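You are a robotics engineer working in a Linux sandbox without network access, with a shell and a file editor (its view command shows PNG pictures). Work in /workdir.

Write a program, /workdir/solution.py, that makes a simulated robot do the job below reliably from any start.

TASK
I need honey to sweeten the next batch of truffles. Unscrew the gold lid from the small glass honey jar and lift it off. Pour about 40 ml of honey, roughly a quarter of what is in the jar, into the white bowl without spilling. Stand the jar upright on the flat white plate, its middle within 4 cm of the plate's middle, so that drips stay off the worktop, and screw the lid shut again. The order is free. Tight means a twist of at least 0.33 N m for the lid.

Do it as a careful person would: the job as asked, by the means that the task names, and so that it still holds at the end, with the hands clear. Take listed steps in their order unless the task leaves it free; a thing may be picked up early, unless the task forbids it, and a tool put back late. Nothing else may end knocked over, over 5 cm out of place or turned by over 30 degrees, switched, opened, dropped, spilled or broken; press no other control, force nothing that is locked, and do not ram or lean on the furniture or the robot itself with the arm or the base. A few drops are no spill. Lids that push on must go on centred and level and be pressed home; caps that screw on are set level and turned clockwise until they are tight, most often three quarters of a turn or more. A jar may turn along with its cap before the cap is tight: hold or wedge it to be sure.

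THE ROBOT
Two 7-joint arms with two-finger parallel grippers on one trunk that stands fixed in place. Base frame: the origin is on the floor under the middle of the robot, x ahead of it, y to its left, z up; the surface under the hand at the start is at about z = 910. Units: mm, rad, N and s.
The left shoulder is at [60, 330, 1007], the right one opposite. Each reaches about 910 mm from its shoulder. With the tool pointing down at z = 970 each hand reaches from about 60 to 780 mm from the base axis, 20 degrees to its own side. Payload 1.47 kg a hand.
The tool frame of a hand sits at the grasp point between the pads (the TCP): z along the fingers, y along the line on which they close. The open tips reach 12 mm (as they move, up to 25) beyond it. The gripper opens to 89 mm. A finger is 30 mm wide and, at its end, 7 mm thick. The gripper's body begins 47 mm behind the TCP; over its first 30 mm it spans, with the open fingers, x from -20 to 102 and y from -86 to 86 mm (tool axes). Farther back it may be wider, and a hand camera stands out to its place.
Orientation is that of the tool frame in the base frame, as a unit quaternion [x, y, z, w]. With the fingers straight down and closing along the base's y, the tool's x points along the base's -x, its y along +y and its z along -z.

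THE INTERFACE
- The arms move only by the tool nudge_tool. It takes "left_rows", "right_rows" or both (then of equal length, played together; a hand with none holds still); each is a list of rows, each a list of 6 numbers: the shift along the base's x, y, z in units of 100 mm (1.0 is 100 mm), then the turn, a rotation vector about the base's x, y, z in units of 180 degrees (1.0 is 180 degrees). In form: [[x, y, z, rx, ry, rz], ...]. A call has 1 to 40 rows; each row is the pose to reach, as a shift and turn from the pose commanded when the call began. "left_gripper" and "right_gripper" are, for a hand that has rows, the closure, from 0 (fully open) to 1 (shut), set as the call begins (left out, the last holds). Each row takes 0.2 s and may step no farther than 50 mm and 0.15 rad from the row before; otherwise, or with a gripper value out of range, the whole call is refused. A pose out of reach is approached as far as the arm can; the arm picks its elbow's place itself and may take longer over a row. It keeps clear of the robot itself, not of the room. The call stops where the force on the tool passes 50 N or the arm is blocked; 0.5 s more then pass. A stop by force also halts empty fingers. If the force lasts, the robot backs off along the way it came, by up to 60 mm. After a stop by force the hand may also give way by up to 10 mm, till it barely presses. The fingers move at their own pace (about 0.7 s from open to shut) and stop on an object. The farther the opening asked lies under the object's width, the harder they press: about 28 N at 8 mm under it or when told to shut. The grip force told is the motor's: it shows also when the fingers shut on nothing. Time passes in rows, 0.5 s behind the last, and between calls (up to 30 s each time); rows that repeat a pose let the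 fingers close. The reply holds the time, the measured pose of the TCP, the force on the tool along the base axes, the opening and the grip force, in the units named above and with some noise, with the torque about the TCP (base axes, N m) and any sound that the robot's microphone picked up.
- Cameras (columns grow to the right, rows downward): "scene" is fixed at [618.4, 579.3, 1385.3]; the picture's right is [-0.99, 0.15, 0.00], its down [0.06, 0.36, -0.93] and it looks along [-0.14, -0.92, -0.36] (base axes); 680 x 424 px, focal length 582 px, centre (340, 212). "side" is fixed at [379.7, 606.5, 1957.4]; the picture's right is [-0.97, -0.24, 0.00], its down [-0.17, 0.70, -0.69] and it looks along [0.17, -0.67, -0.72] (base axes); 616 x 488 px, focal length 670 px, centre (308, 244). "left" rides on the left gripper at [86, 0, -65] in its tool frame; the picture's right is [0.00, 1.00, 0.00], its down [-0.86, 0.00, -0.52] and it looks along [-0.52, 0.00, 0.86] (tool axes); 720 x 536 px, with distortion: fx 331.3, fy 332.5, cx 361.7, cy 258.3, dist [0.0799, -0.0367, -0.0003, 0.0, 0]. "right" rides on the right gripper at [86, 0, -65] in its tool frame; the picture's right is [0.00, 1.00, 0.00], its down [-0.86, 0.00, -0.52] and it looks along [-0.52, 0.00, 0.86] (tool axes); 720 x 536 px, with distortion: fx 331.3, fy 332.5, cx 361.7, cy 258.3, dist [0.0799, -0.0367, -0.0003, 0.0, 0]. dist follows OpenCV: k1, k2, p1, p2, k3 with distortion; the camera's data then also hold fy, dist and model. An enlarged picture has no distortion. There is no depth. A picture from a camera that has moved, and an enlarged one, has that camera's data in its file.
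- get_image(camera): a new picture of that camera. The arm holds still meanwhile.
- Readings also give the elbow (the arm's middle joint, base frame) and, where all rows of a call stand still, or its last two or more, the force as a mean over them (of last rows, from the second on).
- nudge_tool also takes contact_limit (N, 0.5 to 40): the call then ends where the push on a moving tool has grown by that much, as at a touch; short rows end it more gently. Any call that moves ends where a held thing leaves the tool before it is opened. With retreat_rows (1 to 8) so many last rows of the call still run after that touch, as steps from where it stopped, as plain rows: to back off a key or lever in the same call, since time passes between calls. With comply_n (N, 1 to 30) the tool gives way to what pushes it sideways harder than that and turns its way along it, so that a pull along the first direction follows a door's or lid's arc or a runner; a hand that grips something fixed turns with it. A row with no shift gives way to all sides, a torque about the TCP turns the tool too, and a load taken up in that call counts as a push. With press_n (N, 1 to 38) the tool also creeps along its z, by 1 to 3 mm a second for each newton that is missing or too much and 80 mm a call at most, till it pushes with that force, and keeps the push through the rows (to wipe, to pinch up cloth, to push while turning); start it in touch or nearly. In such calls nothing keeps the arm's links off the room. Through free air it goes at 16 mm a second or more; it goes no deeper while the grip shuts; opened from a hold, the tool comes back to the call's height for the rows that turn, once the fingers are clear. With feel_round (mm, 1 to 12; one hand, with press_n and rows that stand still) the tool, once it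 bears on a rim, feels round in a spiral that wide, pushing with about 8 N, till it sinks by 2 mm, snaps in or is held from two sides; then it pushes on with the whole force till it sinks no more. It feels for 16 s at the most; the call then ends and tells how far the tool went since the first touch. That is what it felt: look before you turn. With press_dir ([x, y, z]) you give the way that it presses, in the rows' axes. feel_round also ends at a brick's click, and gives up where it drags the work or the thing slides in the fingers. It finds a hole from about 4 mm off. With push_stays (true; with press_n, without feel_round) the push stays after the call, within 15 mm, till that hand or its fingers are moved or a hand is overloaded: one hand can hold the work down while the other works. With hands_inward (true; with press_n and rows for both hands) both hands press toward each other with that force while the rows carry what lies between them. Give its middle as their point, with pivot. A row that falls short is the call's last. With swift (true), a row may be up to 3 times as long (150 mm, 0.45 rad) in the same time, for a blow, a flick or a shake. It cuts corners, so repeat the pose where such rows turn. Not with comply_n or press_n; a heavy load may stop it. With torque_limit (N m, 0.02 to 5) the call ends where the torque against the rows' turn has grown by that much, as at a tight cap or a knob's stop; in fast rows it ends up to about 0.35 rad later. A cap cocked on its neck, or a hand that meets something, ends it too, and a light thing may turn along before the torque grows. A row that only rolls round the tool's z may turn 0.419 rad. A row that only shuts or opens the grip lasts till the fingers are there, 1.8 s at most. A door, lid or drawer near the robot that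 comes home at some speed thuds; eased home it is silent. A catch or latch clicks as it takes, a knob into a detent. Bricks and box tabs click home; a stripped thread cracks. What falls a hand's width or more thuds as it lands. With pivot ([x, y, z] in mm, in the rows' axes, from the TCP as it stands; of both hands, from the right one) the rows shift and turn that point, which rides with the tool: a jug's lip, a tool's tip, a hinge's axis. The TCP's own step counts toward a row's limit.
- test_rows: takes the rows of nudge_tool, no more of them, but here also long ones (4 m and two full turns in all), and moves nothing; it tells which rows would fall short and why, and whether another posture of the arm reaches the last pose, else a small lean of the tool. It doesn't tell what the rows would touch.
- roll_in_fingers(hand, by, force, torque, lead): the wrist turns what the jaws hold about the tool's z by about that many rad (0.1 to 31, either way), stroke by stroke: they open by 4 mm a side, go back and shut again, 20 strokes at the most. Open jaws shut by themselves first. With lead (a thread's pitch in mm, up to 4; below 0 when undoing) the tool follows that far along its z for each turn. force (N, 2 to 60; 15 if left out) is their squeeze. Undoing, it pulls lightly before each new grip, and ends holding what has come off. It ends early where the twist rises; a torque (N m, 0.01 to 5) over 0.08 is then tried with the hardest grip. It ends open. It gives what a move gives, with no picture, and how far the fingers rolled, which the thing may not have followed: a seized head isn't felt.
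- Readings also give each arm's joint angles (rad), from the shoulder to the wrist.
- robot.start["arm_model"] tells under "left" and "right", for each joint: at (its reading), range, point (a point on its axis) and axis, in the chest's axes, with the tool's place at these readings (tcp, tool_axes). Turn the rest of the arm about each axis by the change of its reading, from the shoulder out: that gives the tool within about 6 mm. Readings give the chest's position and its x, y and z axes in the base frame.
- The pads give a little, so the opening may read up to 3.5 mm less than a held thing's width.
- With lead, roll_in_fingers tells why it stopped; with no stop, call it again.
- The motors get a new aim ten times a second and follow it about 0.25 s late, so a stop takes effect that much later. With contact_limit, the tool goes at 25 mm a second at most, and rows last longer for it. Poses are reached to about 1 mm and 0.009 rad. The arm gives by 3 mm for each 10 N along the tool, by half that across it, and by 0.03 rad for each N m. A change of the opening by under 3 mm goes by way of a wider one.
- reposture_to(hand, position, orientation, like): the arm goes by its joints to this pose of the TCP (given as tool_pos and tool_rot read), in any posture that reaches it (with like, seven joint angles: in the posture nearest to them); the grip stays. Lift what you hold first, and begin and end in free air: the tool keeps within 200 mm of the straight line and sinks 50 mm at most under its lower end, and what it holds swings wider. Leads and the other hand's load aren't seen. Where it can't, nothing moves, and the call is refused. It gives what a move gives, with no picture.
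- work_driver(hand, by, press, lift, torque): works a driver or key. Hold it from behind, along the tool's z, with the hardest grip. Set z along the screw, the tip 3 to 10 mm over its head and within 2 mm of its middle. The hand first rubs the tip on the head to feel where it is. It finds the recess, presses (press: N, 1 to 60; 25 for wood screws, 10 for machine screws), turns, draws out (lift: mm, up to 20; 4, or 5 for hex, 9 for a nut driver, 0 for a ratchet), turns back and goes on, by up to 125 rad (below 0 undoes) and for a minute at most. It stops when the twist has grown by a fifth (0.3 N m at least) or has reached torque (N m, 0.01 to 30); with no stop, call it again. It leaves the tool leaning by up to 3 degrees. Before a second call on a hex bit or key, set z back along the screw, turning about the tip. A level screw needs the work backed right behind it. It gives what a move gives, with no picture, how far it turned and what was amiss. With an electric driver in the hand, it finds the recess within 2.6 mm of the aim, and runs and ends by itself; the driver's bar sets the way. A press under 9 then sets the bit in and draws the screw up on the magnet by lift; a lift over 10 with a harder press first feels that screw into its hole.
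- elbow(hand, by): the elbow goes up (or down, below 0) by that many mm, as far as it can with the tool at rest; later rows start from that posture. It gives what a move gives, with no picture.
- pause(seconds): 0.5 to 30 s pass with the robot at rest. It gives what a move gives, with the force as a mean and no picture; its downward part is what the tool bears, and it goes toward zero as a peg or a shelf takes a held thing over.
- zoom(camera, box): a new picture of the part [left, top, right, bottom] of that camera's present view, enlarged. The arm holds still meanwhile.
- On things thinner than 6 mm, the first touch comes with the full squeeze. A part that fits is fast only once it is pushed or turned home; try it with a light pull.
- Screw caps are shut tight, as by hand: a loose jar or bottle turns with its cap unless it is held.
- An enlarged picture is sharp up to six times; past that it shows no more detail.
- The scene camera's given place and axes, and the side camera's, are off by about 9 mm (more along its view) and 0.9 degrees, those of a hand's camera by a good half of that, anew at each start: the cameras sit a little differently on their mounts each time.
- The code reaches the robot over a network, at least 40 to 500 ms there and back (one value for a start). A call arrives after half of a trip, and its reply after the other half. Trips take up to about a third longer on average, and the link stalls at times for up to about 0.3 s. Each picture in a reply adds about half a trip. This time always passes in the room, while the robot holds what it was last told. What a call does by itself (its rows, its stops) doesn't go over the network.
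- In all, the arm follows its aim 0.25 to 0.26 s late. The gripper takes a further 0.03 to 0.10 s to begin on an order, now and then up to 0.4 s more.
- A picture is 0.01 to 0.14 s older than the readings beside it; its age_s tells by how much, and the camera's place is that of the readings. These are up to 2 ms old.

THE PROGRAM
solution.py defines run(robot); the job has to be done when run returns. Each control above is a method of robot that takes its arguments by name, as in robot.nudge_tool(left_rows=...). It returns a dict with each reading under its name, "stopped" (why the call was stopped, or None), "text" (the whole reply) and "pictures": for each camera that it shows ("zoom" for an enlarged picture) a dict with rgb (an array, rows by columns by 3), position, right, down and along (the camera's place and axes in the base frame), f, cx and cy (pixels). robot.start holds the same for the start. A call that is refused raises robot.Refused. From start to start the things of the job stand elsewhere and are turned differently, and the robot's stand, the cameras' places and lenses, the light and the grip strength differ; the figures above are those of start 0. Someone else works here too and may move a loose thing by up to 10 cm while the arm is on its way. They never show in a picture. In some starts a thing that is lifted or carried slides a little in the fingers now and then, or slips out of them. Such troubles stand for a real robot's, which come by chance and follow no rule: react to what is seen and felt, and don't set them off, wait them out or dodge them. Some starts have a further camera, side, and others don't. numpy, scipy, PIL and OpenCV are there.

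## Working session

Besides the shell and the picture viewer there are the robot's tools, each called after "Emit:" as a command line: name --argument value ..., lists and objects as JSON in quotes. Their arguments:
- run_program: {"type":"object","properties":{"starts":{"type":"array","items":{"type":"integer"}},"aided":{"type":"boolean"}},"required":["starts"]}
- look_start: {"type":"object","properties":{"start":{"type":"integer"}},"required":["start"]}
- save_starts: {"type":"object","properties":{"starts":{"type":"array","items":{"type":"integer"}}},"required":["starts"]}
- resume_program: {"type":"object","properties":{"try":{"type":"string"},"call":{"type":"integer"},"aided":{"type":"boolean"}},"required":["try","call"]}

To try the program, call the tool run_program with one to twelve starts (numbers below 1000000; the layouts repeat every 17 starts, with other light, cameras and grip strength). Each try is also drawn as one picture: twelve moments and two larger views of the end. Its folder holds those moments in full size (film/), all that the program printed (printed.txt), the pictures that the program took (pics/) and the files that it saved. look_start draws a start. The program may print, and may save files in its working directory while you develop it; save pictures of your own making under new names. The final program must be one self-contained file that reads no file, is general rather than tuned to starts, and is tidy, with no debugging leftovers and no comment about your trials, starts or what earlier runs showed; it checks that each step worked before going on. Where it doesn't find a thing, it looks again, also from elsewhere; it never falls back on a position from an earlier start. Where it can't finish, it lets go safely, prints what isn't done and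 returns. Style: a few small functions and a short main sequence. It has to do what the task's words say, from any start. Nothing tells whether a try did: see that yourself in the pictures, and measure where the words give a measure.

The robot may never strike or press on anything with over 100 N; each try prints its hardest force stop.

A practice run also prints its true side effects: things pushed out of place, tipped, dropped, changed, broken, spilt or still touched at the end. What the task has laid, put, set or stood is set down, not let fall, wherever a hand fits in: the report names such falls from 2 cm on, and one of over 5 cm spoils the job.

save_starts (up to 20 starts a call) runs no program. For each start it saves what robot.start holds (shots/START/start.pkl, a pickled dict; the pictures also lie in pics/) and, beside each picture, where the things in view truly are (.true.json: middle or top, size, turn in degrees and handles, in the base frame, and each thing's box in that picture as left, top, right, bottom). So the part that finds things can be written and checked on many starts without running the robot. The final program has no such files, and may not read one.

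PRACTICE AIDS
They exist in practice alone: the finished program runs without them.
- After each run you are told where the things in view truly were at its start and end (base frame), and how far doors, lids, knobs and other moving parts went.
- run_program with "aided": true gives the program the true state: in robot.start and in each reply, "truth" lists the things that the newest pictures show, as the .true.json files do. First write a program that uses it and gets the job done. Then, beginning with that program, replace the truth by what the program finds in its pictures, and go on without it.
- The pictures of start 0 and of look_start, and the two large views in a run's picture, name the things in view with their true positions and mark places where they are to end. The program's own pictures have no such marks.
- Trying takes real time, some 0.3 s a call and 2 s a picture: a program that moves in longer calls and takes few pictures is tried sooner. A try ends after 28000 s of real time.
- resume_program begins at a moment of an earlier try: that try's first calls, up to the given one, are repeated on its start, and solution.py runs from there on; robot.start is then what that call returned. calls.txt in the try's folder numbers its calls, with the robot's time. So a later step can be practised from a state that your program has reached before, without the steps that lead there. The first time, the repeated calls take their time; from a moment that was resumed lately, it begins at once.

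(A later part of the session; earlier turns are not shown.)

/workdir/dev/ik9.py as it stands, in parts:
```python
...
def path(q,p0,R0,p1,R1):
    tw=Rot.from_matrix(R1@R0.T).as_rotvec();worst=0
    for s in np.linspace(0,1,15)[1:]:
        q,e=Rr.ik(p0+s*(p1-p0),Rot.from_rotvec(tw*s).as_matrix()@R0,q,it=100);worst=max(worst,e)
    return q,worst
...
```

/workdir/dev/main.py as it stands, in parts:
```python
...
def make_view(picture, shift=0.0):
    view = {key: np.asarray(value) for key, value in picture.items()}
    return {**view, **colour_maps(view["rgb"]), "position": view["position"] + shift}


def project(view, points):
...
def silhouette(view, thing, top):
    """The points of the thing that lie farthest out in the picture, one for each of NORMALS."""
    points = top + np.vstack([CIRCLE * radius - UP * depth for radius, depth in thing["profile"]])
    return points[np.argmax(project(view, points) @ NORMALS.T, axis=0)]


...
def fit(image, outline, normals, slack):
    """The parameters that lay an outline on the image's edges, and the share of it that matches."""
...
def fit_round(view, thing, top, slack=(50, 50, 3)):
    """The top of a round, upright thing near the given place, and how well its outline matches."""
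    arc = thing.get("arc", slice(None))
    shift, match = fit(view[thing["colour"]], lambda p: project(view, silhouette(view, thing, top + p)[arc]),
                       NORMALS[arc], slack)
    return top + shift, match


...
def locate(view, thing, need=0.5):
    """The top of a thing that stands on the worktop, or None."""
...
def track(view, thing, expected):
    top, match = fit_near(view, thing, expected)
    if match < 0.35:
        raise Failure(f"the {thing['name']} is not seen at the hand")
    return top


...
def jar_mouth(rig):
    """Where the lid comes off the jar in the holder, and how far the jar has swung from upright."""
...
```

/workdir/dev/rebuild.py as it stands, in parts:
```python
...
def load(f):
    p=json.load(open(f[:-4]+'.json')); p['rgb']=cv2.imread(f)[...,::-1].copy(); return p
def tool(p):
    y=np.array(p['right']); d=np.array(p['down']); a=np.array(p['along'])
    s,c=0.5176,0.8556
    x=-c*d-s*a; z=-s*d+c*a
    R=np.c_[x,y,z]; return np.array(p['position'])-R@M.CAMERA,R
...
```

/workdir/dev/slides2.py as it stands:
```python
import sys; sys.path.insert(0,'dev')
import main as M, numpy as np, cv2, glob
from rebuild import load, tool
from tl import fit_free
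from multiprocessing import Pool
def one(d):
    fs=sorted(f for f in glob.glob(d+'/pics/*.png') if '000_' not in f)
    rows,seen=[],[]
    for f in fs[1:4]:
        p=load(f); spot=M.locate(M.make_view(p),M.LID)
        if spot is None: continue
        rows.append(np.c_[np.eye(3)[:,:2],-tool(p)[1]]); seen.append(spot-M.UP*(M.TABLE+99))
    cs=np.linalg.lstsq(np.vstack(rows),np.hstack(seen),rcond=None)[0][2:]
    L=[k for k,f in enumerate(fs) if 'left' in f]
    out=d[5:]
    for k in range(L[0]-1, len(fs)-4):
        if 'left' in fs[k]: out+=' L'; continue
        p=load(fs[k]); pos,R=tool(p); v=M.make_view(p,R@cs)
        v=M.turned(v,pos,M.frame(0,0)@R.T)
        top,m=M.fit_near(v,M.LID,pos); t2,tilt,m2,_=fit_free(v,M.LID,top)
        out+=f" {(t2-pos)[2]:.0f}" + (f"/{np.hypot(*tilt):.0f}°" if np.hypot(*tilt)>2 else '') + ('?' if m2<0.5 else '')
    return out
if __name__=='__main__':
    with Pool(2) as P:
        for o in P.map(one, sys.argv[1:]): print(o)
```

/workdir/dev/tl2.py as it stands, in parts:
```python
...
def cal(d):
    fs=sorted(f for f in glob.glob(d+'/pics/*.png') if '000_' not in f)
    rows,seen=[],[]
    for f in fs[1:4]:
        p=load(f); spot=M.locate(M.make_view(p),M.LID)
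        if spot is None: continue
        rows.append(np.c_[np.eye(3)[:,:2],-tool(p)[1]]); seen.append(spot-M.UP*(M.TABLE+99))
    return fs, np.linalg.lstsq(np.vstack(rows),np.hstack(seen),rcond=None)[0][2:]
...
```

View /tmp/m160.png

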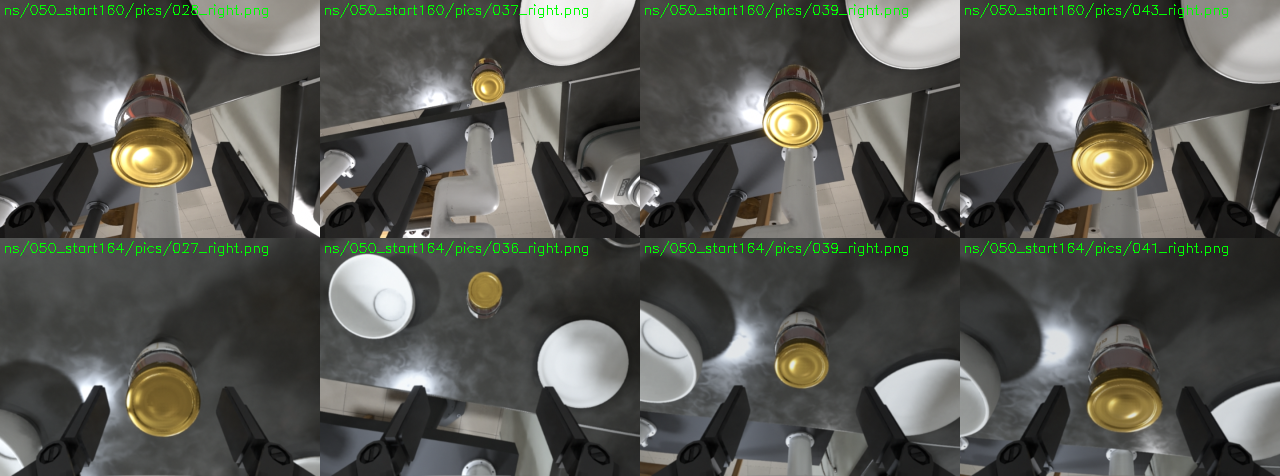

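```bash
cd /workdir && cat > dev/pool.py <<'EOF'
import sys; sys.path.insert(0,'dev')
import main as M, numpy as np, cv2, glob, re
from rebuild import load, tool
from tl2 import cal
from multiprocessing import Pool
def pool(f, cs, bowl):
    p=load(f); pos,R=tool(p); v=M.make_view(p,R@cs)
    b,m=M.fit_round(v,M.BOWL,bowl,(50,50,30))
    if m<0.3: return np.nan,0,0
    best=(np.nan,0,0)
    for r0 in (22,28,34,40):
        out=lambda q: M.project(v,M.silhouette(v,dict(profile=[(r0+q[0],0)]),b+np.r_[q[2:],-52+q[1]]))
        q,mm=M.fit(v['gold'],out,M.NORMALS,(30,30,1,1))
        if mm>best[2]: best=(r0+q[0],16+q[1],mm)
    return best
def one(d):
    fs,cs=cal(d); L=[k for k,f in enumerate(fs) if 'left' in f]
    ml=int(re.search(r'about (\d+) ml',open(d+'/printed.txt').read()).group(1))
    p=load(fs[L[1]+1]); bowl=M.locate(M.make_view(p,tool(p)[1]@cs),M.BOWL)
    res=[pool(fs[k],cs,bowl) for k in range(L[2]-3,L[2])]
    late=[pool(f,cs,bowl) for f in fs[L[2]+1:] if 'right' in f]
    late=[x for x in late if x[2]>0.6]
    return d[5:],ml,res,late
if __name__=='__main__':
    with Pool(2) as P: A=P.map(one, sys.argv[1:])
    for d,ml,res,late in sorted(A,key=lambda a:a[1]):
        print(d,ml,' '.join(f'{r:.1f}' for r,h,m in res),f'h{res[-1][1]:.1f} m{res[-1][2]:.2f}','| late',' '.join(f'{r:.1f}/{h:.0f}' for r,h,m in late[:4]))
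EOF
python dev/pool.py runs/046_* runs/047_* runs/050_*
```

```text
047_start150 36 33.4 36.7 37.0 h12.8 m0.99 | late 37.0/12 37.0/12
047_start141 37 31.0 35.7 35.7 h12.1 m1.00 | late 34.8/12
047_start142 37 31.5 36.0 37.7 h13.6 m1.00 | late 
047_start143 37 33.0 35.7 38.1 h13.5 m1.00 | late 37.9/17 38.1/16 38.3/14 38.0/18
050_start164 37 33.7 36.0 36.0 h12.3 m1.00 | late 35.7/12
046_start132 38 34.6 36.5 38.9 h15.6 m1.00 | late 
046_start134 38 33.3 36.0 37.6 h13.2 m1.00 | late 37.5/14
046_start139 38 32.1 35.0 37.6 h12.6 m0.83 | late 37.0/14
050_start158 38 32.1 36.1 39.0 h14.9 m1.00 | late 39.7/12
050_start161 38 32.4 35.5 35.5 h13.1 m0.99 | late 35.6/12
046_start136 39 32.2 35.6 36.9 h13.9 m0.86 | late 37.0/15
050_start154 39 30.7 35.1 38.1 h14.3 m0.82 | late 38.4/14 37.6/15 37.8/15
050_start155 39 33.3 36.1 38.1 h13.6 m1.00 | late 
050_start159 39 31.5 35.9 36.4 h13.0 m0.97 | late 
046_start133 40 33.4 37.3 37.4 h13.3 m0.96 | late 
047_start152 40 34.1 36.6 39.2 h14.5 m0.85 | late 39.6/14
050_start160 40 34.2 36.0 36.3 h12.6 m0.97 | late 35.7/13 36.7/11
046_start138 41 34.0 35.7 35.7 h10.5 m1.00 | late 
046_start140 41 31.9 35.9 37.1 h15.4 m1.00 | late 36.6/17 38.5/9 38.6/9
047_start146 41 32.8 35.6 38.9 h15.3 m1.00 | late 
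047_start145 42 33.4 36.3 36.3 h14.1 m0.97 | late 36.7/14 36.7/15
047_start148 42 33.9 36.0 36.0 h13.6 m0.90 | late 36.1/14
046_start137 43 33.7 35.6 36.1 h12.4 m0.89 | late 36.5/12 36.2/12 36.4/13
047_start147 43 34.7 36.6 36.6 h12.6 m1.00 | late 
047_start149 43 33.5 36.5 36.7 h12.3 m1.00 | late 
050_start157 43 34.4 35.6 35.7 h11.6 m1.00 | late 35.4/13 35.5/13 35.5/13
046_start135 45 34.5 36.1 36.1 h12.3 m0.92 | late 36.4/12
047_start144 45 33.9 36.1 36.1 h12.9 m0.92 | late 36.3/12
047_start151 45 34.8 36.4 39.0 h14.1 m1.00 | late 
050_start153 45 34.0 36.1 36.1 h11.9 m0.88 | late 36.0/13
050_start156 45 31.5 36.0 36.1 h12.7 m0.86 | late 35.9/14 34.5/15
050_start162 45 33.0 36.8 37.2 h15.1 m0.97 | late 37.3/16 37.2/16
050_start163 48 33.4 35.8 35.9 h12.4 m1.00 | late 
```

```bash
cd /workdir && cat > dev/level.py <<'EOF'
import sys; sys.path.insert(0,'dev')
import main as M, numpy as np, cv2, glob
from rebuild import load, tool
from tl2 import cal
ims=[]
for d in sys.argv[1:]:
    fs,cs=cal(d); L=[k for k,f in enumerate(fs) if 'left' in f]
    p=load(fs[L[0]-1]); pos,R=tool(p); top=M.track(M.make_view(p,R@cs),M.LID,pos); hs=np.zeros(3)
    def mouth(f,hs):
        pl=load(f)
        class G:
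            def pose(s,h): return tool(pl)
            def look(s,h): return M.make_view(pl,tool(pl)[1]@hs)
        return M.jar_mouth(G())[0], G().look(0)
    for _ in range(2): hs=hs+(top-mouth(fs[L[0]],hs)[0])@tool(load(fs[L[0]]))[1]
    for k in (L[0],L[2]):
        m,v=mouth(fs[k],hs); im=cv2.imread(fs[k]); foot=m-108*M.UP
        for h in range(30,71,5):
            px=M.project(v,foot+h*M.UP+M.CIRCLE*32)
            q=px[px[:,1].argmax()]
            cv2.line(im,(int(q[0])-12,int(q[1])),(int(q[0])+12,int(q[1])),(255,0,0),1); cv2.putText(im,str(h),(int(q[0])+15,int(q[1])+3),0,0.35,(255,0,0),1)
        ims.append(im[200:,200:520])
cv2.imwrite('/tmp/level.png',np.hstack(ims))
EOF
python dev/level.py runs/047_start150 runs/050_start163
```

```text
(no output)
```

View /tmp/level.png

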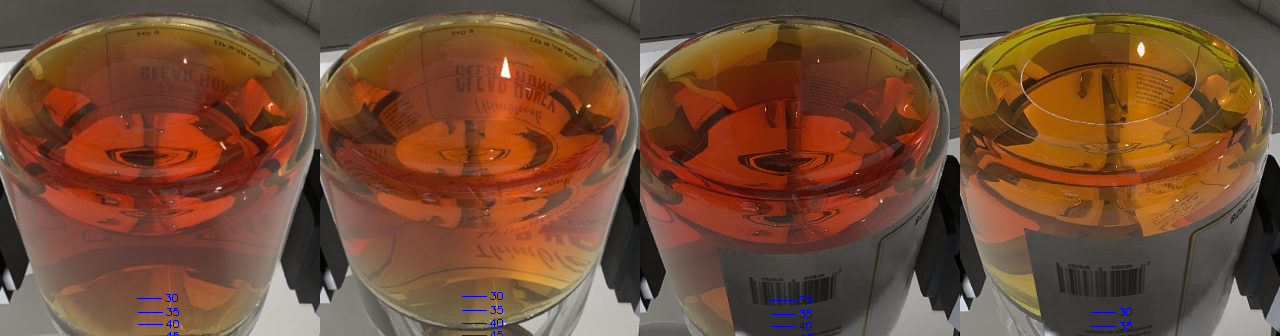

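```bash
cd /workdir && sed -e 's/for h in range(30,71,5):/for h in (42,54):/' -e 's/q=px\[px\[:,1\].argmax()\]/[cv2.circle(im,(int(q[0]),int(q[1])),1,(255,0,0) if h==42 else (0,255,0),-1) for q in px[::3] if q[1]>px[:,1].mean()]/' -e '/cv2.line(im/d' -e 's/im\[200:,200:520\]/cv2.resize(im[330:,170:560],None,fx=1.6,fy=1.6)/' dev/level.py > dev/level2.py && python dev/level2.py runs/047_start150
```

```text
(no output)
```

View /tmp/level.png

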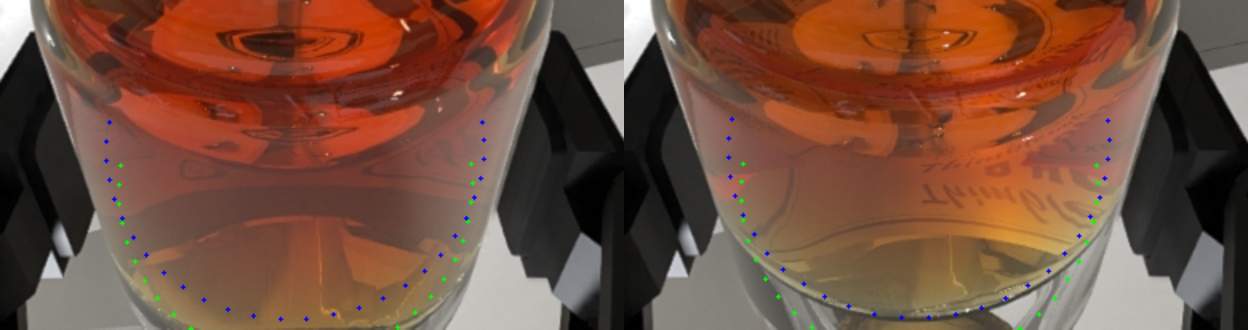

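```bash
cd /workdir && cat dev/moved.py | head -40; python dev/moved.py runs/046_* runs/047_* runs/050_* 2>&1 | tail -36
```

```text
import re,glob,numpy as np
for f in sorted(glob.glob('runs/*/log.txt')):
    t=open(f).read()
    jar=[np.array(eval(m)) for m in re.findall(r'honey jar (\[[^\]]*\])',t)]
    bowl=[np.array(eval(m)) for m in re.findall(r'cereal bowl (\[[^\]]*\])',t)]
    if not jar: continue
    low=[]
    for j in jar:
        if j[2]>960: break
        low.append(j)
    dj=max([np.linalg.norm(j-low[0]) for j in low]) if low else -1
    db=max([np.linalg.norm(j-bowl[0]) for j in bowl]) if bowl else -1
    tl=[(int(a),z) for z,a in re.findall(r"'left'\} honey jar (\[[^\]]*\]) tilt (\d+)",t)]
    print(f.split('/')[1], 'jar moved %.0f bowl moved %.0f'%(dj,db), 'max tilt at holder', max([a for a,_ in tl]) if tl else None)
029_start72 jar moved 0 bowl moved 0 max tilt at holder 1
029_start73 jar moved 92 bowl moved 0 max tilt at holder 5
029_start74 jar moved 0 bowl moved 0 max tilt at holder 1
029_start76 jar moved 0 bowl moved 0 max tilt at holder 3
029_start77 jar moved 0 bowl moved 0 max tilt at holder 1
029_start78 jar moved 58 bowl moved 0 max tilt at holder 0
029_start79 jar moved 0 bowl moved 0 max tilt at holder 0
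029_start81 jar moved 0 bowl moved 0 max tilt at holder 0
029_start82 jar moved 0 bowl moved 0 max tilt at holder 1
029_start83 jar moved 0 bowl moved 0 max tilt at holder 0
032_start105 jar moved -1 bowl moved 0 max tilt at holder 1
033_start105 jar moved -1 bowl moved 0 max tilt at holder 1
034_start105 jar moved -1 bowl moved 0 max tilt at holder 1
035_start105 jar moved -1 bowl moved 0 max tilt at holder None
036_start105 jar moved -1 bowl moved 0 max tilt at holder 2
037_start105 jar moved -1 bowl moved 0 max tilt at holder None
038_start105 jar moved -1 bowl moved 0 max tilt at holder None
039_start105 jar moved -1 bowl moved 0 max tilt at holder 1
040_start119 jar moved 0 bowl moved 0 max tilt at holder 4
040_start120 jar moved 0 bowl moved 0 max tilt at holder 19
040_start121 jar moved 0 bowl moved 0 max tilt at holder 1
040_start126 jar moved 132 bowl moved 0 max tilt at holder 26
040_start128 jar moved 0 bowl moved 9 max tilt at holder 1
040_start129 jar moved 0 bowl moved 29 max tilt at holder 1
040_start130 jar moved 0 bowl moved 0 max tilt at holder 1
040_start131 jar moved 0 bowl moved 0 max tilt at holder 2
041_start120 jar moved 0 bowl moved 0 max tilt at holder 11
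041_start121 jar moved 0 bowl moved 0 max tilt at holder 1
041_start126 jar moved 0 bowl moved 0 max tilt at holder 0
041_start129 jar moved 0 bowl moved 0 max tilt at holder 1
042_start126 jar moved -1 bowl moved 0 max tilt at holder 26
043_start120 jar moved -1 bowl moved 0 max tilt at holder 11
044_start120 jar moved -1 bowl moved 0 max tilt at holder 11
045_start120 jar moved -1 bowl moved 0 max tilt at holder 24
048_start150 jar moved -1 bowl moved 0 max tilt at holder 1
049_start150 jar moved -1 bowl moved 0 max tilt at holder 1
```

```bash
cd /workdir && cat > dev/moved2.py <<'EOF'
import sys; sys.path.insert(0,'dev')
import main as M, numpy as np, glob, re
from rebuild import load, tool
POS=eval(re.search(r'_POS = (.*)',open('dev/fx0.py').read()).group(1))
out=[]
for d in sys.argv[1:]:
    n=int(d.split('start')[1]); fs=sorted(f for f in glob.glob(d+'/pics/*right.png') if '000_' not in f)
    ds=[]
    for f in (fs[0],fs[6]):
        t=M.locate(M.make_view(load(f)),M.LID)
        ds.append(-1 if t is None else int(np.linalg.norm(t[:2]-POS[n%17][0])))
    out.append(f'{n}:{ds[0]}/{ds[1]}')
print(' '.join(out))
EOF
python dev/moved2.py runs/046_* runs/047_* runs/050_* runs/030_* runs/031_*
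```

```text
132:1/1 133:2/2 134:0/0 135:3/3 136:4/4 137:4/4 138:0/0 139:0/1 140:3/3 141:2/2 142:2/2 143:10/12 144:1/1 145:2/2 146:2/2 147:4/3 148:5/5 149:3/3 150:8/8 151:2/2 152:2/3 153:2/2 154:2/1 155:5/5 156:0/0 157:1/1 158:5/5 159:4/3 160:6/5 161:2/2 162:3/3 163:5/5 164:3/2 102:3/2 103:3/3 104:6/6 106:5/5 107:2/2 109:3/2 111:7/7 114:4/3 115:3/3 116:5/5 117:6/6 118:5/6 105:7/6 108:3/3 110:5/5 112:3/3 113:2/2
```

```bash
cd /workdir && cmp solution.py dev/main_v10.py && echo same
```

```text
same
```

Emit:
run_program --starts '[165,166,167,168,169,170,171,172,173,174,175,176]'

```text
start 165: the program ran to its end; ended at 313 s after 116 calls; force stops 0; side effects: none; picture: runs/051_start165/film.png
truly, at the start (base frame, mm): honey jar middle [447.0, -173.0, 958.0], turned 10.0 degrees; cereal bowl middle [754.0, -77.0, 944.0], turned -13.0 degrees; side plate top [469.0, -379.0, 916.0], turned -81.0 degrees; lid middle [447.0, -173.0, 1002.0], turned 10.0 degrees; side plate middle [469.0, -379.0, 920.0], turned -81.0 degrees; spark button middle [435.0, 299.0, 920.0], slid to -0.0 (shut 0.0, open 3.0); food processor dial middle [98.0, -529.0, 981.0], turned to 0.0 degrees (shut 0.0, open 60.0)
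truly, at the end (base frame, mm): honey jar middle [469.0, -379.0, 964.0], turned -23.0 degrees; cereal bowl middle [754.0, -77.0, 944.0], turned -13.0 degrees; side plate top [469.0, -379.0, 916.0], turned -81.0 degrees; lid middle [469.0, -379.0, 1009.0], turned 48.0 degrees; pan support middle [665.0, 302.0, 934.0], turned -90.0 degrees; front right hob knob middle [437.0, 363.0, 927.0], turned to 0.0 degrees (shut 0.0, open 160.0); side plate middle [469.0, -379.0, 920.0], turned -81.0 degrees; back right hob knob middle [437.0, 419.0, 927.0], turned to 0.0 degrees (shut 0.0, open 160.0); orange middle [730.0, 419.0, 1007.0], turned 30.0 degrees; orange middle [688.0, 477.0, 1004.0], turned -44.0 degrees; green apple middle [741.0, 496.0, 1050.0], turned -65.0 degrees; butternut squash middle [837.0, 449.0, 1067.0], turned -26.0 degrees; food processor dial middle [98.0, -529.0, 981.0], turned to 0.0 degrees (shut 0.0, open 60.0); green apple middle [757.0, 495.0, 991.0], turned -94.0 degrees; glass fruit bowl middle [760.0, 488.0, 985.0], turned -90.0 degrees
truly, parts that move: spark button slides from 0 (shut) to 3 (open) mm: -0 at the start, -0 to -0 on the way, -0 at the end; food processor dial turns from 0 (shut) to 60 (open) degrees: 0 at the start, 0 to 0 on the way, 0 at the end; front right hob knob turns from 0 (shut) to 160 (open) degrees: 0 at the start, 0 to 0 on the way, 0 at the end; back right hob knob turns from 0 (shut) to 160 (open) degrees: 0 at the start, 0 to 0 on the way, 0 at the end; back left hob knob turns from 0 (shut) to 160 (open) degrees: 0 at the start, 0 to 0 on the way, 0 at the end
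Poured about 42 ml of honey

start 166: the program ran to its end; ended at 299 s after 111 calls; force stops 0; side effects: none; picture: runs/051_start166/film.png
truly, at the start (base frame, mm): honey jar middle [647.0, -144.0, 958.0], turned 28.0 degrees; cereal bowl middle [486.0, 33.0, 944.0], turned 118.0 degrees; side plate top [536.0, -353.0, 916.0], turned -119.0 degrees; spark button middle [435.0, 299.0, 920.0], slid to -0.0 (shut 0.0, open 3.0); side plate middle [536.0, -353.0, 920.0], turned -119.0 degrees
truly, at the end (base frame, mm): honey jar middle [539.0, -350.0, 964.0], turned 8.0 degrees; cereal bowl middle [486.0, 33.0, 944.0], turned 118.0 degrees; side plate top [536.0, -353.0, 916.0], turned -119.0 degrees; lid middle [539.0, -350.0, 1009.0], turned 74.0 degrees; small burner cap middle [565.0, 294.0, 938.0], turned -90.0 degrees; pan support middle [665.0, 302.0, 934.0], turned -90.0 degrees; side plate middle [536.0, -353.0, 920.0], turned -119.0 degrees; large burner cap middle [765.0, 294.0, 938.0], turned -90.0 degrees; orange middle [730.0, 419.0, 1007.0], turned 30.0 degrees; orange middle [688.0, 477.0, 1004.0], turned -44.0 degrees; green apple middle [741.0, 496.0, 1050.0], turned -65.0 degrees; butternut squash middle [837.0, 449.0, 1067.0], turned -26.0 degrees; orange middle [797.0, 443.0, 996.0], turned 51.0 degrees; green apple middle [757.0, 495.0, 991.0], turned -94.0 degrees; glass fruit bowl middle [760.0, 488.0, 985.0], turned -90.0 degrees; wire masher middle [875.0, -378.0, 1328.0], turned -90.0 degrees
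truly, parts that move: spark button slides from 0 (shut) to 3 (open) mm: -0 at the start, -0 to -0 on the way, -0 at the end; front right hob knob turns from 0 (shut) to 160 (open) degrees: 0 at the start, 0 to 0 on the way, 0 at the end; back right hob knob turns from 0 (shut) to 160 (open) degrees: 0 at the start, 0 to 0 on the way, 0 at the end; back left hob knob turns from 0 (shut) to 160 (open) degrees: 0 at the start, 0 to 0 on the way, 0 at the end; oven timer dial turns from 0 (shut) to 270 (open) degrees: 0 at the start, 0 to 0 on the way, 0 at the end
Poured about 45 ml of honey

start 167: the program ran to its end; ended at 285 s after 111 calls; force stops 0; side effects: none; picture: runs/051_start167/film.png
truly, at the start (base frame, mm): honey jar middle [443.0, -270.0, 958.0], turned 35.0 degrees; cereal bowl middle [578.0, -52.0, 944.0], turned -15.0 degrees; side plate top [540.0, -458.0, 916.0], turned -90.0 degrees; lid middle [443.0, -270.0, 1002.0], turned 35.0 degrees; food processor dial middle [148.0, -529.0, 981.0], turned to 0.0 degrees (shut 0.0, open 60.0); side plate middle [540.0, -458.0, 920.0], turned -90.0 degrees; drive spindle middle [148.0, -694.0, 1077.0], turned to -0.0 degrees (shut 0.0, open 360.0); food processor base middle [148.0, -666.0, 982.0], turned 180.0 degrees
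truly, at the end (base frame, mm): honey jar middle [544.0, -459.0, 964.0], turned 0.0 degrees; cereal bowl middle [578.0, -52.0, 944.0], turned -15.0 degrees; side plate top [540.0, -458.0, 916.0], turned -90.0 degrees; lid middle [544.0, -459.0, 1009.0], turned 59.0 degrees; pan support middle [715.0, 302.0, 934.0], turned -90.0 degrees; side plate middle [540.0, -458.0, 920.0], turned -90.0 degrees; food processor dial middle [148.0, -529.0, 981.0], turned to 0.0 degrees (shut 0.0, open 60.0); drive spindle middle [148.0, -694.0, 1077.0], turned to -0.0 degrees (shut 0.0, open 360.0)
truly, parts that move: food processor dial turns from 0 (shut) to 60 (open) degrees: 0 at the start, 0 to 0 on the way, 0 at the end; drive spindle turns from 0 (shut) to 360 (open) degrees: -0 at the start, -0 to -0 on the way, -0 at the end; spark button slides from 0 (shut) to 3 (open) mm: -0 at the start, -0 to -0 on the way, -0 at the end; front right hob knob turns from 0 (shut) to 160 (open) degrees: 0 at the start, 0 to 0 on the way, 0 at the end; back right hob knob turns from 0 (shut) to 160 (open) degrees: 0 at the start, 0 to 0 on the way, 0 at the end; oven timer dial turns from 0 (shut) to 270 (open) degrees: 0 at the start, 0 to 0 on the way, 0 at the end
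Poured about 42 ml of honey

start 168: the program ran to its end; ended at 308 s after 111 calls; force stops 0; side effects: none; picture: runs/051_start168/film.png
truly, at the start (base frame, mm): honey jar middle [725.0, -85.0, 958.0], turned 54.0 degrees; cereal bowl middle [477.0, -50.0, 944.0], turned 132.0 degrees; side plate top [583.0, -388.0, 916.0], turned 11.0 degrees; lid middle [725.0, -85.0, 1002.0], turned 54.0 degrees; small burner cap middle [615.0, 294.0, 938.0], turned -90.0 degrees; spark button middle [485.0, 299.0, 920.0], slid to -0.0 (shut 0.0, open 3.0); pan support middle [715.0, 302.0, 934.0], turned -90.0 degrees; front right hob knob middle [487.0, 363.0, 927.0], turned to 0.0 degrees (shut 0.0, open 160.0); large burner cap middle [815.0, 294.0, 938.0], turned -90.0 degrees
truly, at the end (base frame, mm): honey jar middle [587.0, -387.0, 964.0], turned 26.0 degrees; cereal bowl middle [477.0, -50.0, 944.0], turned 132.0 degrees; side plate top [583.0, -388.0, 916.0], turned 11.0 degrees; lid middle [587.0, -387.0, 1009.0], turned 87.0 degrees; small burner cap middle [615.0, 294.0, 938.0], turned -90.0 degrees; pan support middle [715.0, 302.0, 934.0], turned -90.0 degrees; side plate middle [583.0, -388.0, 920.0], turned 11.0 degrees; large burner cap middle [815.0, 294.0, 938.0], turned -90.0 degrees; orange middle [780.0, 419.0, 1007.0], turned 30.0 degrees; orange middle [738.0, 477.0, 1004.0], turned -44.0 degrees; food processor dial middle [148.0, -529.0, 981.0], turned to 0.0 degrees (shut 0.0, open 60.0)
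truly, parts that move: spark button slides from 0 (shut) to 3 (open) mm: -0 at the start, -0 to -0 on the way, -0 at the end; front right hob knob turns from 0 (shut) to 160 (open) degrees: 0 at the start, 0 to 0 on the way, 0 at the end; oven timer dial turns from 0 (shut) to 270 (open) degrees: 0 at the start, 0 to 0 on the way, 0 at the end; food processor dial turns from 0 (shut) to 60 (open) degrees: 0 at the start, 0 to 0 on the way, 0 at the end; back right hob knob turns from 0 (shut) to 160 (open) degrees: 0 at the start, 0 to 0 on the way, 0 at the end
Poured about 41 ml of honey

start 169: the program ran to its end; ended at 324 s after 114 calls; force stops 0; side effects: none; picture: runs/051_start169/film.png
truly, at the start (base frame, mm): honey jar middle [690.0, -237.0, 958.0], turned -60.0 degrees; cereal bowl middle [682.0, -45.0, 944.0], turned 160.0 degrees; side plate top [445.0, -353.0, 916.0], turned 81.0 degrees; side plate middle [445.0, -353.0, 920.0], turned 81.0 degrees; spark button middle [435.0, 299.0, 920.0], slid to -0.0 (shut 0.0, open 3.0); food processor dial middle [98.0, -529.0, 981.0], turned to 0.0 degrees (shut 0.0, open 60.0); small burner cap middle [565.0, 294.0, 938.0], turned -90.0 degrees; front right hob knob middle [437.0, 363.0, 927.0], turned to 0.0 degrees (shut 0.0, open 160.0)
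truly, at the end (base frame, mm): honey jar middle [446.0, -356.0, 964.0], turned -79.0 degrees; cereal bowl middle [682.0, -45.0, 944.0], turned 160.0 degrees; lid middle [446.0, -356.0, 1009.0], turned -11.0 degrees; small burner cap middle [565.0, 294.0, 938.0], turned -90.0 degrees; spark button middle [435.0, 299.0, 920.0], slid to -0.0 (shut 0.0, open 3.0); pan support middle [665.0, 302.0, 934.0], turned -90.0 degrees; front right hob knob middle [437.0, 363.0, 927.0], turned to 0.0 degrees (shut 0.0, open 160.0); side plate middle [445.0, -353.0, 920.0], turned 81.0 degrees; large burner cap middle [765.0, 294.0, 938.0], turned -90.0 degrees; back right hob knob middle [437.0, 419.0, 927.0], turned to 0.0 degrees (shut 0.0, open 160.0); orange middle [688.0, 477.0, 1004.0], turned -44.0 degrees; back left hob knob middle [437.0, 475.0, 927.0], turned to 0.0 degrees (shut 0.0, open 160.0); green apple middle [741.0, 496.0, 1050.0], turned -65.0 degrees; butternut squash middle [837.0, 449.0, 1067.0], turned -26.0 degrees; food processor dial middle [98.0, -529.0, 981.0], turned to 0.0 degrees (shut 0.0, open 60.0); oven timer dial middle [356.0, 345.0, 781.0], turned to 0.0 degrees (shut 0.0, open 270.0)
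truly, parts that move: spark button slides from 0 (shut) to 3 (open) mm: -0 at the start, -0 to -0 on the way, -0 at the end; food processor dial turns from 0 (shut) to 60 (open) degrees: 0 at the start, 0 to 0 on the way, 0 at the end; front right hob knob turns from 0 (shut) to 160 (open) degrees: 0 at the start, 0 to 0 on the way, 0 at the end; back right hob knob turns from 0 (shut) to 160 (open) degrees: 0 at the start, 0 to 0 on the way, 0 at the end; back left hob knob turns from 0 (shut) to 160 (open) degrees: 0 at the start, 0 to 0 on the way, 0 at the end; oven timer dial turns from 0 (shut) to 270 (open) degrees: 0 at the start, 0 to 0 on the way, 0 at the end
Poured about 37 ml of honey

start 170: the program ran to its end; ended at 300 s after 111 calls; force stops 0; side effects: none; picture: runs/051_start170/film.png
truly, at the start (base frame, mm): honey jar middle [549.0, -85.0, 958.0], turned 98.0 degrees; cereal bowl middle [729.0, -58.0, 944.0], turned -101.0 degrees; side plate top [621.0, -382.0, 916.0], turned 32.0 degrees; lid middle [549.0, -85.0, 1002.0], turned 98.0 degrees; spark button middle [485.0, 299.0, 920.0], slid to -0.0 (shut 0.0, open 3.0); small burner cap middle [615.0, 294.0, 938.0], turned -90.0 degrees; front right hob knob middle [487.0, 363.0, 927.0], turned to 0.0 degrees (shut 0.0, open 160.0); pan support middle [715.0, 302.0, 934.0], turned -90.0 degrees; back right hob knob middle [487.0, 419.0, 927.0], turned to 0.0 degrees (shut 0.0, open 160.0)
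truly, at the end (base frame, mm): honey jar middle [623.0, -382.0, 964.0], turned 67.0 degrees; cereal bowl middle [729.0, -58.0, 944.0], turned -101.0 degrees; side plate top [621.0, -382.0, 916.0], turned 32.0 degrees; lid middle [623.0, -382.0, 1009.0], turned 135.0 degrees; pan support middle [715.0, 302.0, 934.0], turned -90.0 degrees; side plate middle [621.0, -382.0, 920.0], turned 32.0 degrees; food processor dial middle [148.0, -529.0, 981.0], turned to 0.0 degrees (shut 0.0, open 60.0)
truly, parts that move: spark button slides from 0 (shut) to 3 (open) mm: -0 at the start, -0 to -0 on the way, -0 at the end; front right hob knob turns from 0 (shut) to 160 (open) degrees: 0 at the start, 0 to 0 on the way, 0 at the end; back right hob knob turns from 0 (shut) to 160 (open) degrees: 0 at the start, 0 to 0 on the way, 0 at the end; back left hob knob turns from 0 (shut) to 160 (open) degrees: 0 at the start, 0 to 0 on the way, 0 at the end; oven timer dial turns from 0 (shut) to 270 (open) degrees: 0 at the start, 0 to 0 on the way, 0 at the end; food processor dial turns from 0 (shut) to 60 (open) degrees: 0 at the start, 0 to 0 on the way, 0 at the end; front left hob knob turns from 0 (shut) to 160 (open) degrees: 0 at the start, 0 to 0 on the way, 0 at the end
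Poured about 39 ml of honey

start 171: the program ran to its end; ended at 294 s after 113 calls; force stops 0; side effects: none; picture: runs/051_start171/film.png
truly, at the start (base frame, mm): honey jar middle [466.0, -222.0, 958.0], turned 89.0 degrees; cereal bowl middle [694.0, -143.0, 944.0], turned -170.0 degrees; side plate top [576.0, -410.0, 916.0], turned -165.0 degrees; lid middle [466.0, -222.0, 1002.0], turned 89.0 degrees; food processor dial middle [148.0, -529.0, 981.0], turned to 0.0 degrees (shut 0.0, open 60.0); drive spindle middle [148.0, -694.0, 1077.0], turned to -0.0 degrees (shut 0.0, open 360.0); side plate middle [576.0, -410.0, 920.0], turned -165.0 degrees; food processor base middle [148.0, -666.0, 982.0], turned 180.0 degrees
truly, at the end (base frame, mm): honey jar middle [576.0, -411.0, 964.0], turned 65.0 degrees; cereal bowl middle [694.0, -143.0, 944.0], turned -170.0 degrees; side plate top [576.0, -410.0, 916.0], turned -165.0 degrees; lid middle [576.0, -411.0, 1009.0], turned 124.0 degrees; side plate middle [576.0, -410.0, 920.0], turned -165.0 degrees; food processor dial middle [148.0, -529.0, 981.0], turned to 0.0 degrees (shut 0.0, open 60.0)
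truly, parts that move: food processor dial turns from 0 (shut) to 60 (open) degrees: 0 at the start, 0 to 0 on the way, 0 at the end; drive spindle turns from 0 (shut) to 360 (open) degrees: -0 at the start, -0 to -0 on the way, -0 at the end; spark button slides from 0 (shut) to 3 (open) mm: -0 at the start, -0 to -0 on the way, -0 at the end; front right hob knob turns from 0 (shut) to 160 (open) degrees: 0 at the start, 0 to 0 on the way, 0 at the end; back right hob knob turns from 0 (shut) to 160 (open) degrees: 0 at the start, 0 to 0 on the way, 0 at the end; back left hob knob turns from 0 (shut) to 160 (open) degrees: 0 at the start, 0 to 0 on the way, 0 at the end; oven timer dial turns from 0 (shut) to 270 (open) degrees: 0 at the start, 0 to 0 on the way, 0 at the end
Poured about 42 ml of honey

start 172: the program ran to its end; ended at 322 s after 117 calls; force stops 0; side effects: none; picture: runs/051_start172/film.png
truly, at the start (base frame, mm): honey jar middle [402.0, -87.0, 958.0], turned -39.0 degrees; cereal bowl middle [399.0, 53.0, 944.0], turned 91.0 degrees; side plate top [723.0, -168.0, 916.0], turned -70.0 degrees; lid middle [402.0, -87.0, 1002.0], turned -39.0 degrees; spark button middle [435.0, 299.0, 920.0], slid to -0.0 (shut 0.0, open 3.0); small burner cap middle [565.0, 294.0, 938.0], turned -90.0 degrees; front right hob knob middle [437.0, 363.0, 927.0], turned to 0.0 degrees (shut 0.0, open 160.0)
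truly, at the end (base frame, mm): honey jar middle [726.0, -168.0, 964.0], turned -62.0 degrees; cereal bowl middle [399.0, 53.0, 944.0], turned 91.0 degrees; side plate top [723.0, -168.0, 916.0], turned -70.0 degrees; lid middle [726.0, -168.0, 1009.0], turned -7.0 degrees; pan support middle [665.0, 302.0, 934.0], turned -90.0 degrees; side plate middle [723.0, -168.0, 920.0], turned -70.0 degrees; large burner cap middle [765.0, 294.0, 938.0], turned -90.0 degrees; orange middle [730.0, 418.0, 1007.0], turned 30.0 degrees; orange middle [687.0, 477.0, 1005.0], turned -44.0 degrees; back left hob knob middle [437.0, 475.0, 927.0], turned to 0.0 degrees (shut 0.0, open 160.0); wire masher middle [875.0, -378.0, 1328.0], turned -90.0 degrees; green apple middle [741.0, 496.0, 1050.0], turned -64.0 degrees; butternut squash middle [837.0, 449.0, 1067.0], turned -26.0 degrees; orange middle [797.0, 443.0, 995.0], turned 51.0 degrees; bunch of spotted bananas middle [823.0, -489.0, 1072.0], turned -108.0 degrees; green apple middle [757.0, 495.0, 991.0], turned -94.0 degrees
truly, parts that move: spark button slides from 0 (shut) to 3 (open) mm: -0 at the start, -0 to -0 on the way, -0 at the end; front right hob knob turns from 0 (shut) to 160 (open) degrees: 0 at the start, 0 to 0 on the way, 0 at the end; back right hob knob turns from 0 (shut) to 160 (open) degrees: 0 at the start, 0 to 0 on the way, 0 at the end; back left hob knob turns from 0 (shut) to 160 (open) degrees: 0 at the start, 0 to 0 on the way, 0 at the end; front left hob knob turns from 0 (shut) to 160 (open) degrees: 0 at the start, 0 to 0 on the way, 0 at the end
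Poured about 45 ml of honey

start 173: the program ran to its end; ended at 366 s after 132 calls; force stops 0; side effects: none; picture: runs/051_start173/film.png
truly, at the start (base frame, mm): honey jar middle [544.0, -209.0, 958.0], turned 44.0 degrees; cereal bowl middle [738.0, 45.0, 944.0], turned -6.0 degrees; side plate top [564.0, -429.0, 916.0], turned 6.0 degrees; lid middle [544.0, -209.0, 1002.0], turned 44.0 degrees; food processor dial middle [148.0, -529.0, 981.0], turned to 0.0 degrees (shut 0.0, open 60.0); side plate middle [564.0, -429.0, 920.0], turned 6.0 degrees; drive spindle middle [148.0, -694.0, 1077.0], turned to -0.0 degrees (shut 0.0, open 360.0); spark button middle [485.0, 299.0, 920.0], slid to -0.0 (shut 0.0, open 3.0)
truly, at the end (base frame, mm): honey jar middle [565.0, -426.0, 964.0], turned 4.0 degrees; cereal bowl middle [738.0, 45.0, 944.0], turned -6.0 degrees; side plate top [564.0, -429.0, 916.0], turned 6.0 degrees; lid middle [565.0, -426.0, 1009.0], turned 63.0 degrees; small burner cap middle [615.0, 294.0, 938.0], turned -90.0 degrees; spark button middle [485.0, 299.0, 920.0], slid to -0.0 (shut 0.0, open 3.0); front right hob knob middle [487.0, 363.0, 927.0], turned to 0.0 degrees (shut 0.0, open 160.0); pan support middle [715.0, 302.0, 934.0], turned -90.0 degrees; side plate middle [564.0, -429.0, 920.0], turned 6.0 degrees; back right hob knob middle [487.0, 419.0, 927.0], turned to 0.0 degrees (shut 0.0, open 160.0); food processor dial middle [148.0, -529.0, 981.0], turned to 0.0 degrees (shut 0.0, open 60.0); oven timer dial middle [406.0, 345.0, 781.0], turned to 0.0 degrees (shut 0.0, open 270.0); front left hob knob middle [487.0, 531.0, 927.0], turned to 0.0 degrees (shut 0.0, open 160.0);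 drive spindle middle [148.0, -694.0, 1077.0], turned to -0.0 degrees (shut 0.0, open 360.0)
truly, parts that move: food processor dial turns from 0 (shut) to 60 (open) degrees: 0 at the start, 0 to 0 on the way, 0 at the end; drive spindle turns from 0 (shut) to 360 (open) degrees: -0 at the start, -0 to -0 on the way, -0 at the end; spark button slides from 0 (shut) to 3 (open) mm: -0 at the start, -0 to -0 on the way, -0 at the end; front right hob knob turns from 0 (shut) to 160 (open) degrees: 0 at the start, 0 to 0 on the way, 0 at the end; back right hob knob turns from 0 (shut) to 160 (open) degrees: 0 at the start, 0 to 0 on the way, 0 at the end; back left hob knob turns from 0 (shut) to 160 (open) degrees: 0 at the start, 0 to 0 on the way, 0 at the end; oven timer dial turns from 0 (shut) to 270 (open) degrees: 0 at the start, 0 to 0 on the way, 0 at the end; front left hob knob turns from 0 (shut) to 160 (open) degrees: 0 at the start, 0 to 0 on the way, 0 at the end
Poured about 42 ml of honey

start 174: the program ran to its end; ended at 308 s after 122 calls; force stops 0; side effects: none; picture: runs/051_start174/film.png
truly, at the start (base frame, mm): honey jar middle [660.0, -301.0, 958.0], turned -33.0 degrees; cereal bowl middle [516.0, -8.0, 944.0], turned 164.0 degrees; side plate top [440.0, -487.0, 916.0], turned -90.0 degrees; side plate middle [440.0, -487.0, 920.0], turned -90.0 degrees; lid middle [660.0, -301.0, 1002.0], turned -33.0 degrees; bunch of spotted bananas middle [773.0, -489.0, 1072.0], turned -108.0 degrees; spark button middle [385.0, 299.0, 920.0], slid to -0.0 (shut 0.0, open 3.0); wire masher middle [825.0, -378.0, 1328.0], turned -90.0 degrees; hazelnut jar clip middle [536.0, -906.0, 1103.0], turned to 0.0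 degrees (shut 0.0, open 100.0); drive spindle middle [48.0, -694.0, 1077.0], turned to -0.0 degrees (shut 0.0, open 360.0); food processor dial middle [48.0, -529.0, 981.0], turned to 0.0 degrees (shut 0.0, open 60.0); wire banana stand middle [784.0, -503.0, 1070.0], turned -108.0 degrees
truly, at the end (base frame, mm): honey jar middle [444.0, -487.0, 964.0], turned -70.0 degrees; cereal bowl middle [516.0, -8.0, 944.0], turned 164.0 degrees; side plate top [440.0, -487.0, 916.0], turned -90.0 degrees; lid middle [444.0, -487.0, 1009.0], turned -12.0 degrees; pan support middle [615.0, 302.0, 934.0], turned -90.0 degrees; side plate middle [440.0, -487.0, 920.0], turned -90.0 degrees; bunch of spotted bananas middle [773.0, -489.0, 1072.0], turned -108.0 degrees; food processor dial middle [48.0, -529.0, 981.0], turned to 0.0 degrees (shut 0.0, open 60.0); drive spindle middle [48.0, -694.0, 1077.0], turned to -0.0 degrees (shut 0.0, open 360.0)
truly, parts that move: spark button slides from 0 (shut) to 3 (open) mm: -0 at the start, -0 to -0 on the way, -0 at the end; hazelnut jar clip turns from 0 (shut) to 100 (open) degrees: 0 at the start, 0 to 0 on the way, 0 at the end; drive spindle turns from 0 (shut) to 360 (open) degrees: -0 at the start, -0 to -0 on the way, -0 at the end; food processor dial turns from 0 (shut) to 60 (open) degrees: 0 at the start, 0 to 0 on the way, 0 at the end; front right hob knob turns from 0 (shut) to 160 (open) degrees: 0 at the start, 0 to 0 on the way, 0 at the end; raisin jar lid turns from 0 (shut) to 150 (open) degrees: -0 at the start, -0 to -0 on the way, -0 at the end
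Poured about 44 ml of honey

start 175: the program ran to its end; ended at 299 s after 112 calls; force stops 0; side effects: none; picture: runs/051_start175/film.png
truly, at the start (base frame, mm): honey jar middle [458.0, -223.0, 958.0], turned 81.0 degrees; cereal bowl middle [617.0, -114.0, 944.0], turned 112.0 degrees; side plate top [540.0, -480.0, 916.0], turned -90.0 degrees; lid middle [458.0, -223.0, 1002.0], turned 81.0 degrees; food processor dial middle [148.0, -529.0, 981.0], turned to 0.0 degrees (shut 0.0, open 60.0); side plate middle [540.0, -480.0, 920.0], turned -90.0 degrees; drive spindle middle [148.0, -694.0, 1077.0], turned to -0.0 degrees (shut 0.0, open 360.0); food processor base middle [148.0, -666.0, 982.0], turned 180.0 degrees
truly, at the end (base frame, mm): honey jar middle [536.0, -497.0, 964.0], turned 47.0 degrees; cereal bowl middle [617.0, -114.0, 944.0], turned 112.0 degrees; side plate top [540.0, -480.0, 916.0], turned -90.0 degrees; lid middle [536.0, -497.0, 1009.0], turned 105.0 degrees; side plate middle [540.0, -480.0, 920.0], turned -90.0 degrees; food processor dial middle [148.0, -529.0, 981.0], turned to 0.0 degrees (shut 0.0, open 60.0); drive spindle middle [148.0, -694.0, 1077.0], turned to -0.0 degrees (shut 0.0, open 360.0)
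truly, parts that move: food processor dial turns from 0 (shut) to 60 (open) degrees: 0 at the start, 0 to 0 on the way, 0 at the end; drive spindle turns from 0 (shut) to 360 (open) degrees: -0 at the start, -0 to -0 on the way, -0 at the end; spark button slides from 0 (shut) to 3 (open) mm: -0 at the start, -0 to -0 on the way, -0 at the end; oven timer dial turns from 0 (shut) to 270 (open) degrees: 0 at the start, 0 to 0 on the way, 0 at the end; hazelnut jar clip turns from 0 (shut) to 100 (open) degrees: 0 at the start, 0 to 0 on the way, 0 at the end
Poured about 42 ml of honey

start 176: the program ran to its end; ended at 351 s after 125 calls; force stops 0; side effects: none; picture: runs/051_start176/film.png
truly, at the start (base frame, mm): honey jar middle [532.0, -170.0, 958.0], turned 70.0 degrees; cereal bowl middle [552.0, 23.0, 944.0], turned 134.0 degrees; side plate top [612.0, -373.0, 916.0], turned 135.0 degrees; lid middle [532.0, -170.0, 1002.0], turned 70.0 degrees; food processor dial middle [148.0, -529.0, 981.0], turned to 0.0 degrees (shut 0.0, open 60.0)
truly, at the end (base frame, mm): honey jar middle [613.0, -372.0, 964.0], turned 40.0 degrees; cereal bowl middle [552.0, 23.0, 944.0], turned 134.0 degrees; side plate top [612.0, -373.0, 916.0], turned 135.0 degrees; lid middle [613.0, -372.0, 1009.0], turned 109.0 degrees; pan support middle [715.0, 302.0, 934.0], turned -90.0 degrees; side plate middle [612.0, -373.0, 920.0], turned 135.0 degrees; food processor dial middle [148.0, -529.0, 981.0], turned to 0.0 degrees (shut 0.0, open 60.0)
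truly, parts that move: food processor dial turns from 0 (shut) to 60 (open) degrees: 0 at the start, 0 to 0 on the way, 0 at the end; spark button slides from 0 (shut) to 3 (open) mm: -0 at the start, -0 to -0 on the way, -0 at the end; front right hob knob turns from 0 (shut) to 160 (open) degrees: 0 at the start, 0 to 0 on the way, 0 at the end; back right hob knob turns from 0 (shut) to 160 (open) degrees: 0 at the start, 0 to 0 on the way, 0 at the end; back left hob knob turns from 0 (shut) to 160 (open) degrees: 0 at the start, 0 to 0 on the way, 0 at the end; oven timer dial turns from 0 (shut) to 270 (open) degrees: 0 at the start, 0 to 0 on the way, 0 at the end; front left hob knob turns from 0 (shut) to 160 (open) degrees: 0 at the start, 0 to 0 on the way, 0 at the end
Poured about 39 ml of honey
```

```bash
cd /workdir && cmp solution.py dev/main_v10.py && echo same && wc -l solution.py && python dev/slides2.py runs/051_start173 runs/051_start174 runs/051_start176; for s in 173 174 176; do echo "== $s"; ls runs/051_start$s; cat runs/051_start$s/printed.txt; done
```

```text
same
849 solution.py
051_start173 -3 L L -3 -4 -4 -4/2° -4 -4/2° -4/2° -4/2° L -3 -3 -3 L -3 L -3 L -6
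051_start174 -24? L L -24? -24? -24? -24? -24? -24? -24? -24? L -24? -24? -24? L -24?
051_start176 -2 L L 3 12/3° 12/2° 12/2° 12/2° 12/2° 12/2° 12/2° L 12/3° 12/3° 12/3° L 12/3° L 9 -2 L -3
== 173
calls.txt
film
film.png
pics
printed.txt
solution.py
Poured about 42 ml of honey
== 174
calls.txt
film
film.png
pics
printed.txt
solution.py
Poured about 44 ml of honey
== 176
calls.txt
film
film.png
pics
printed.txt
solution.py
Poured about 39 ml of honey
```

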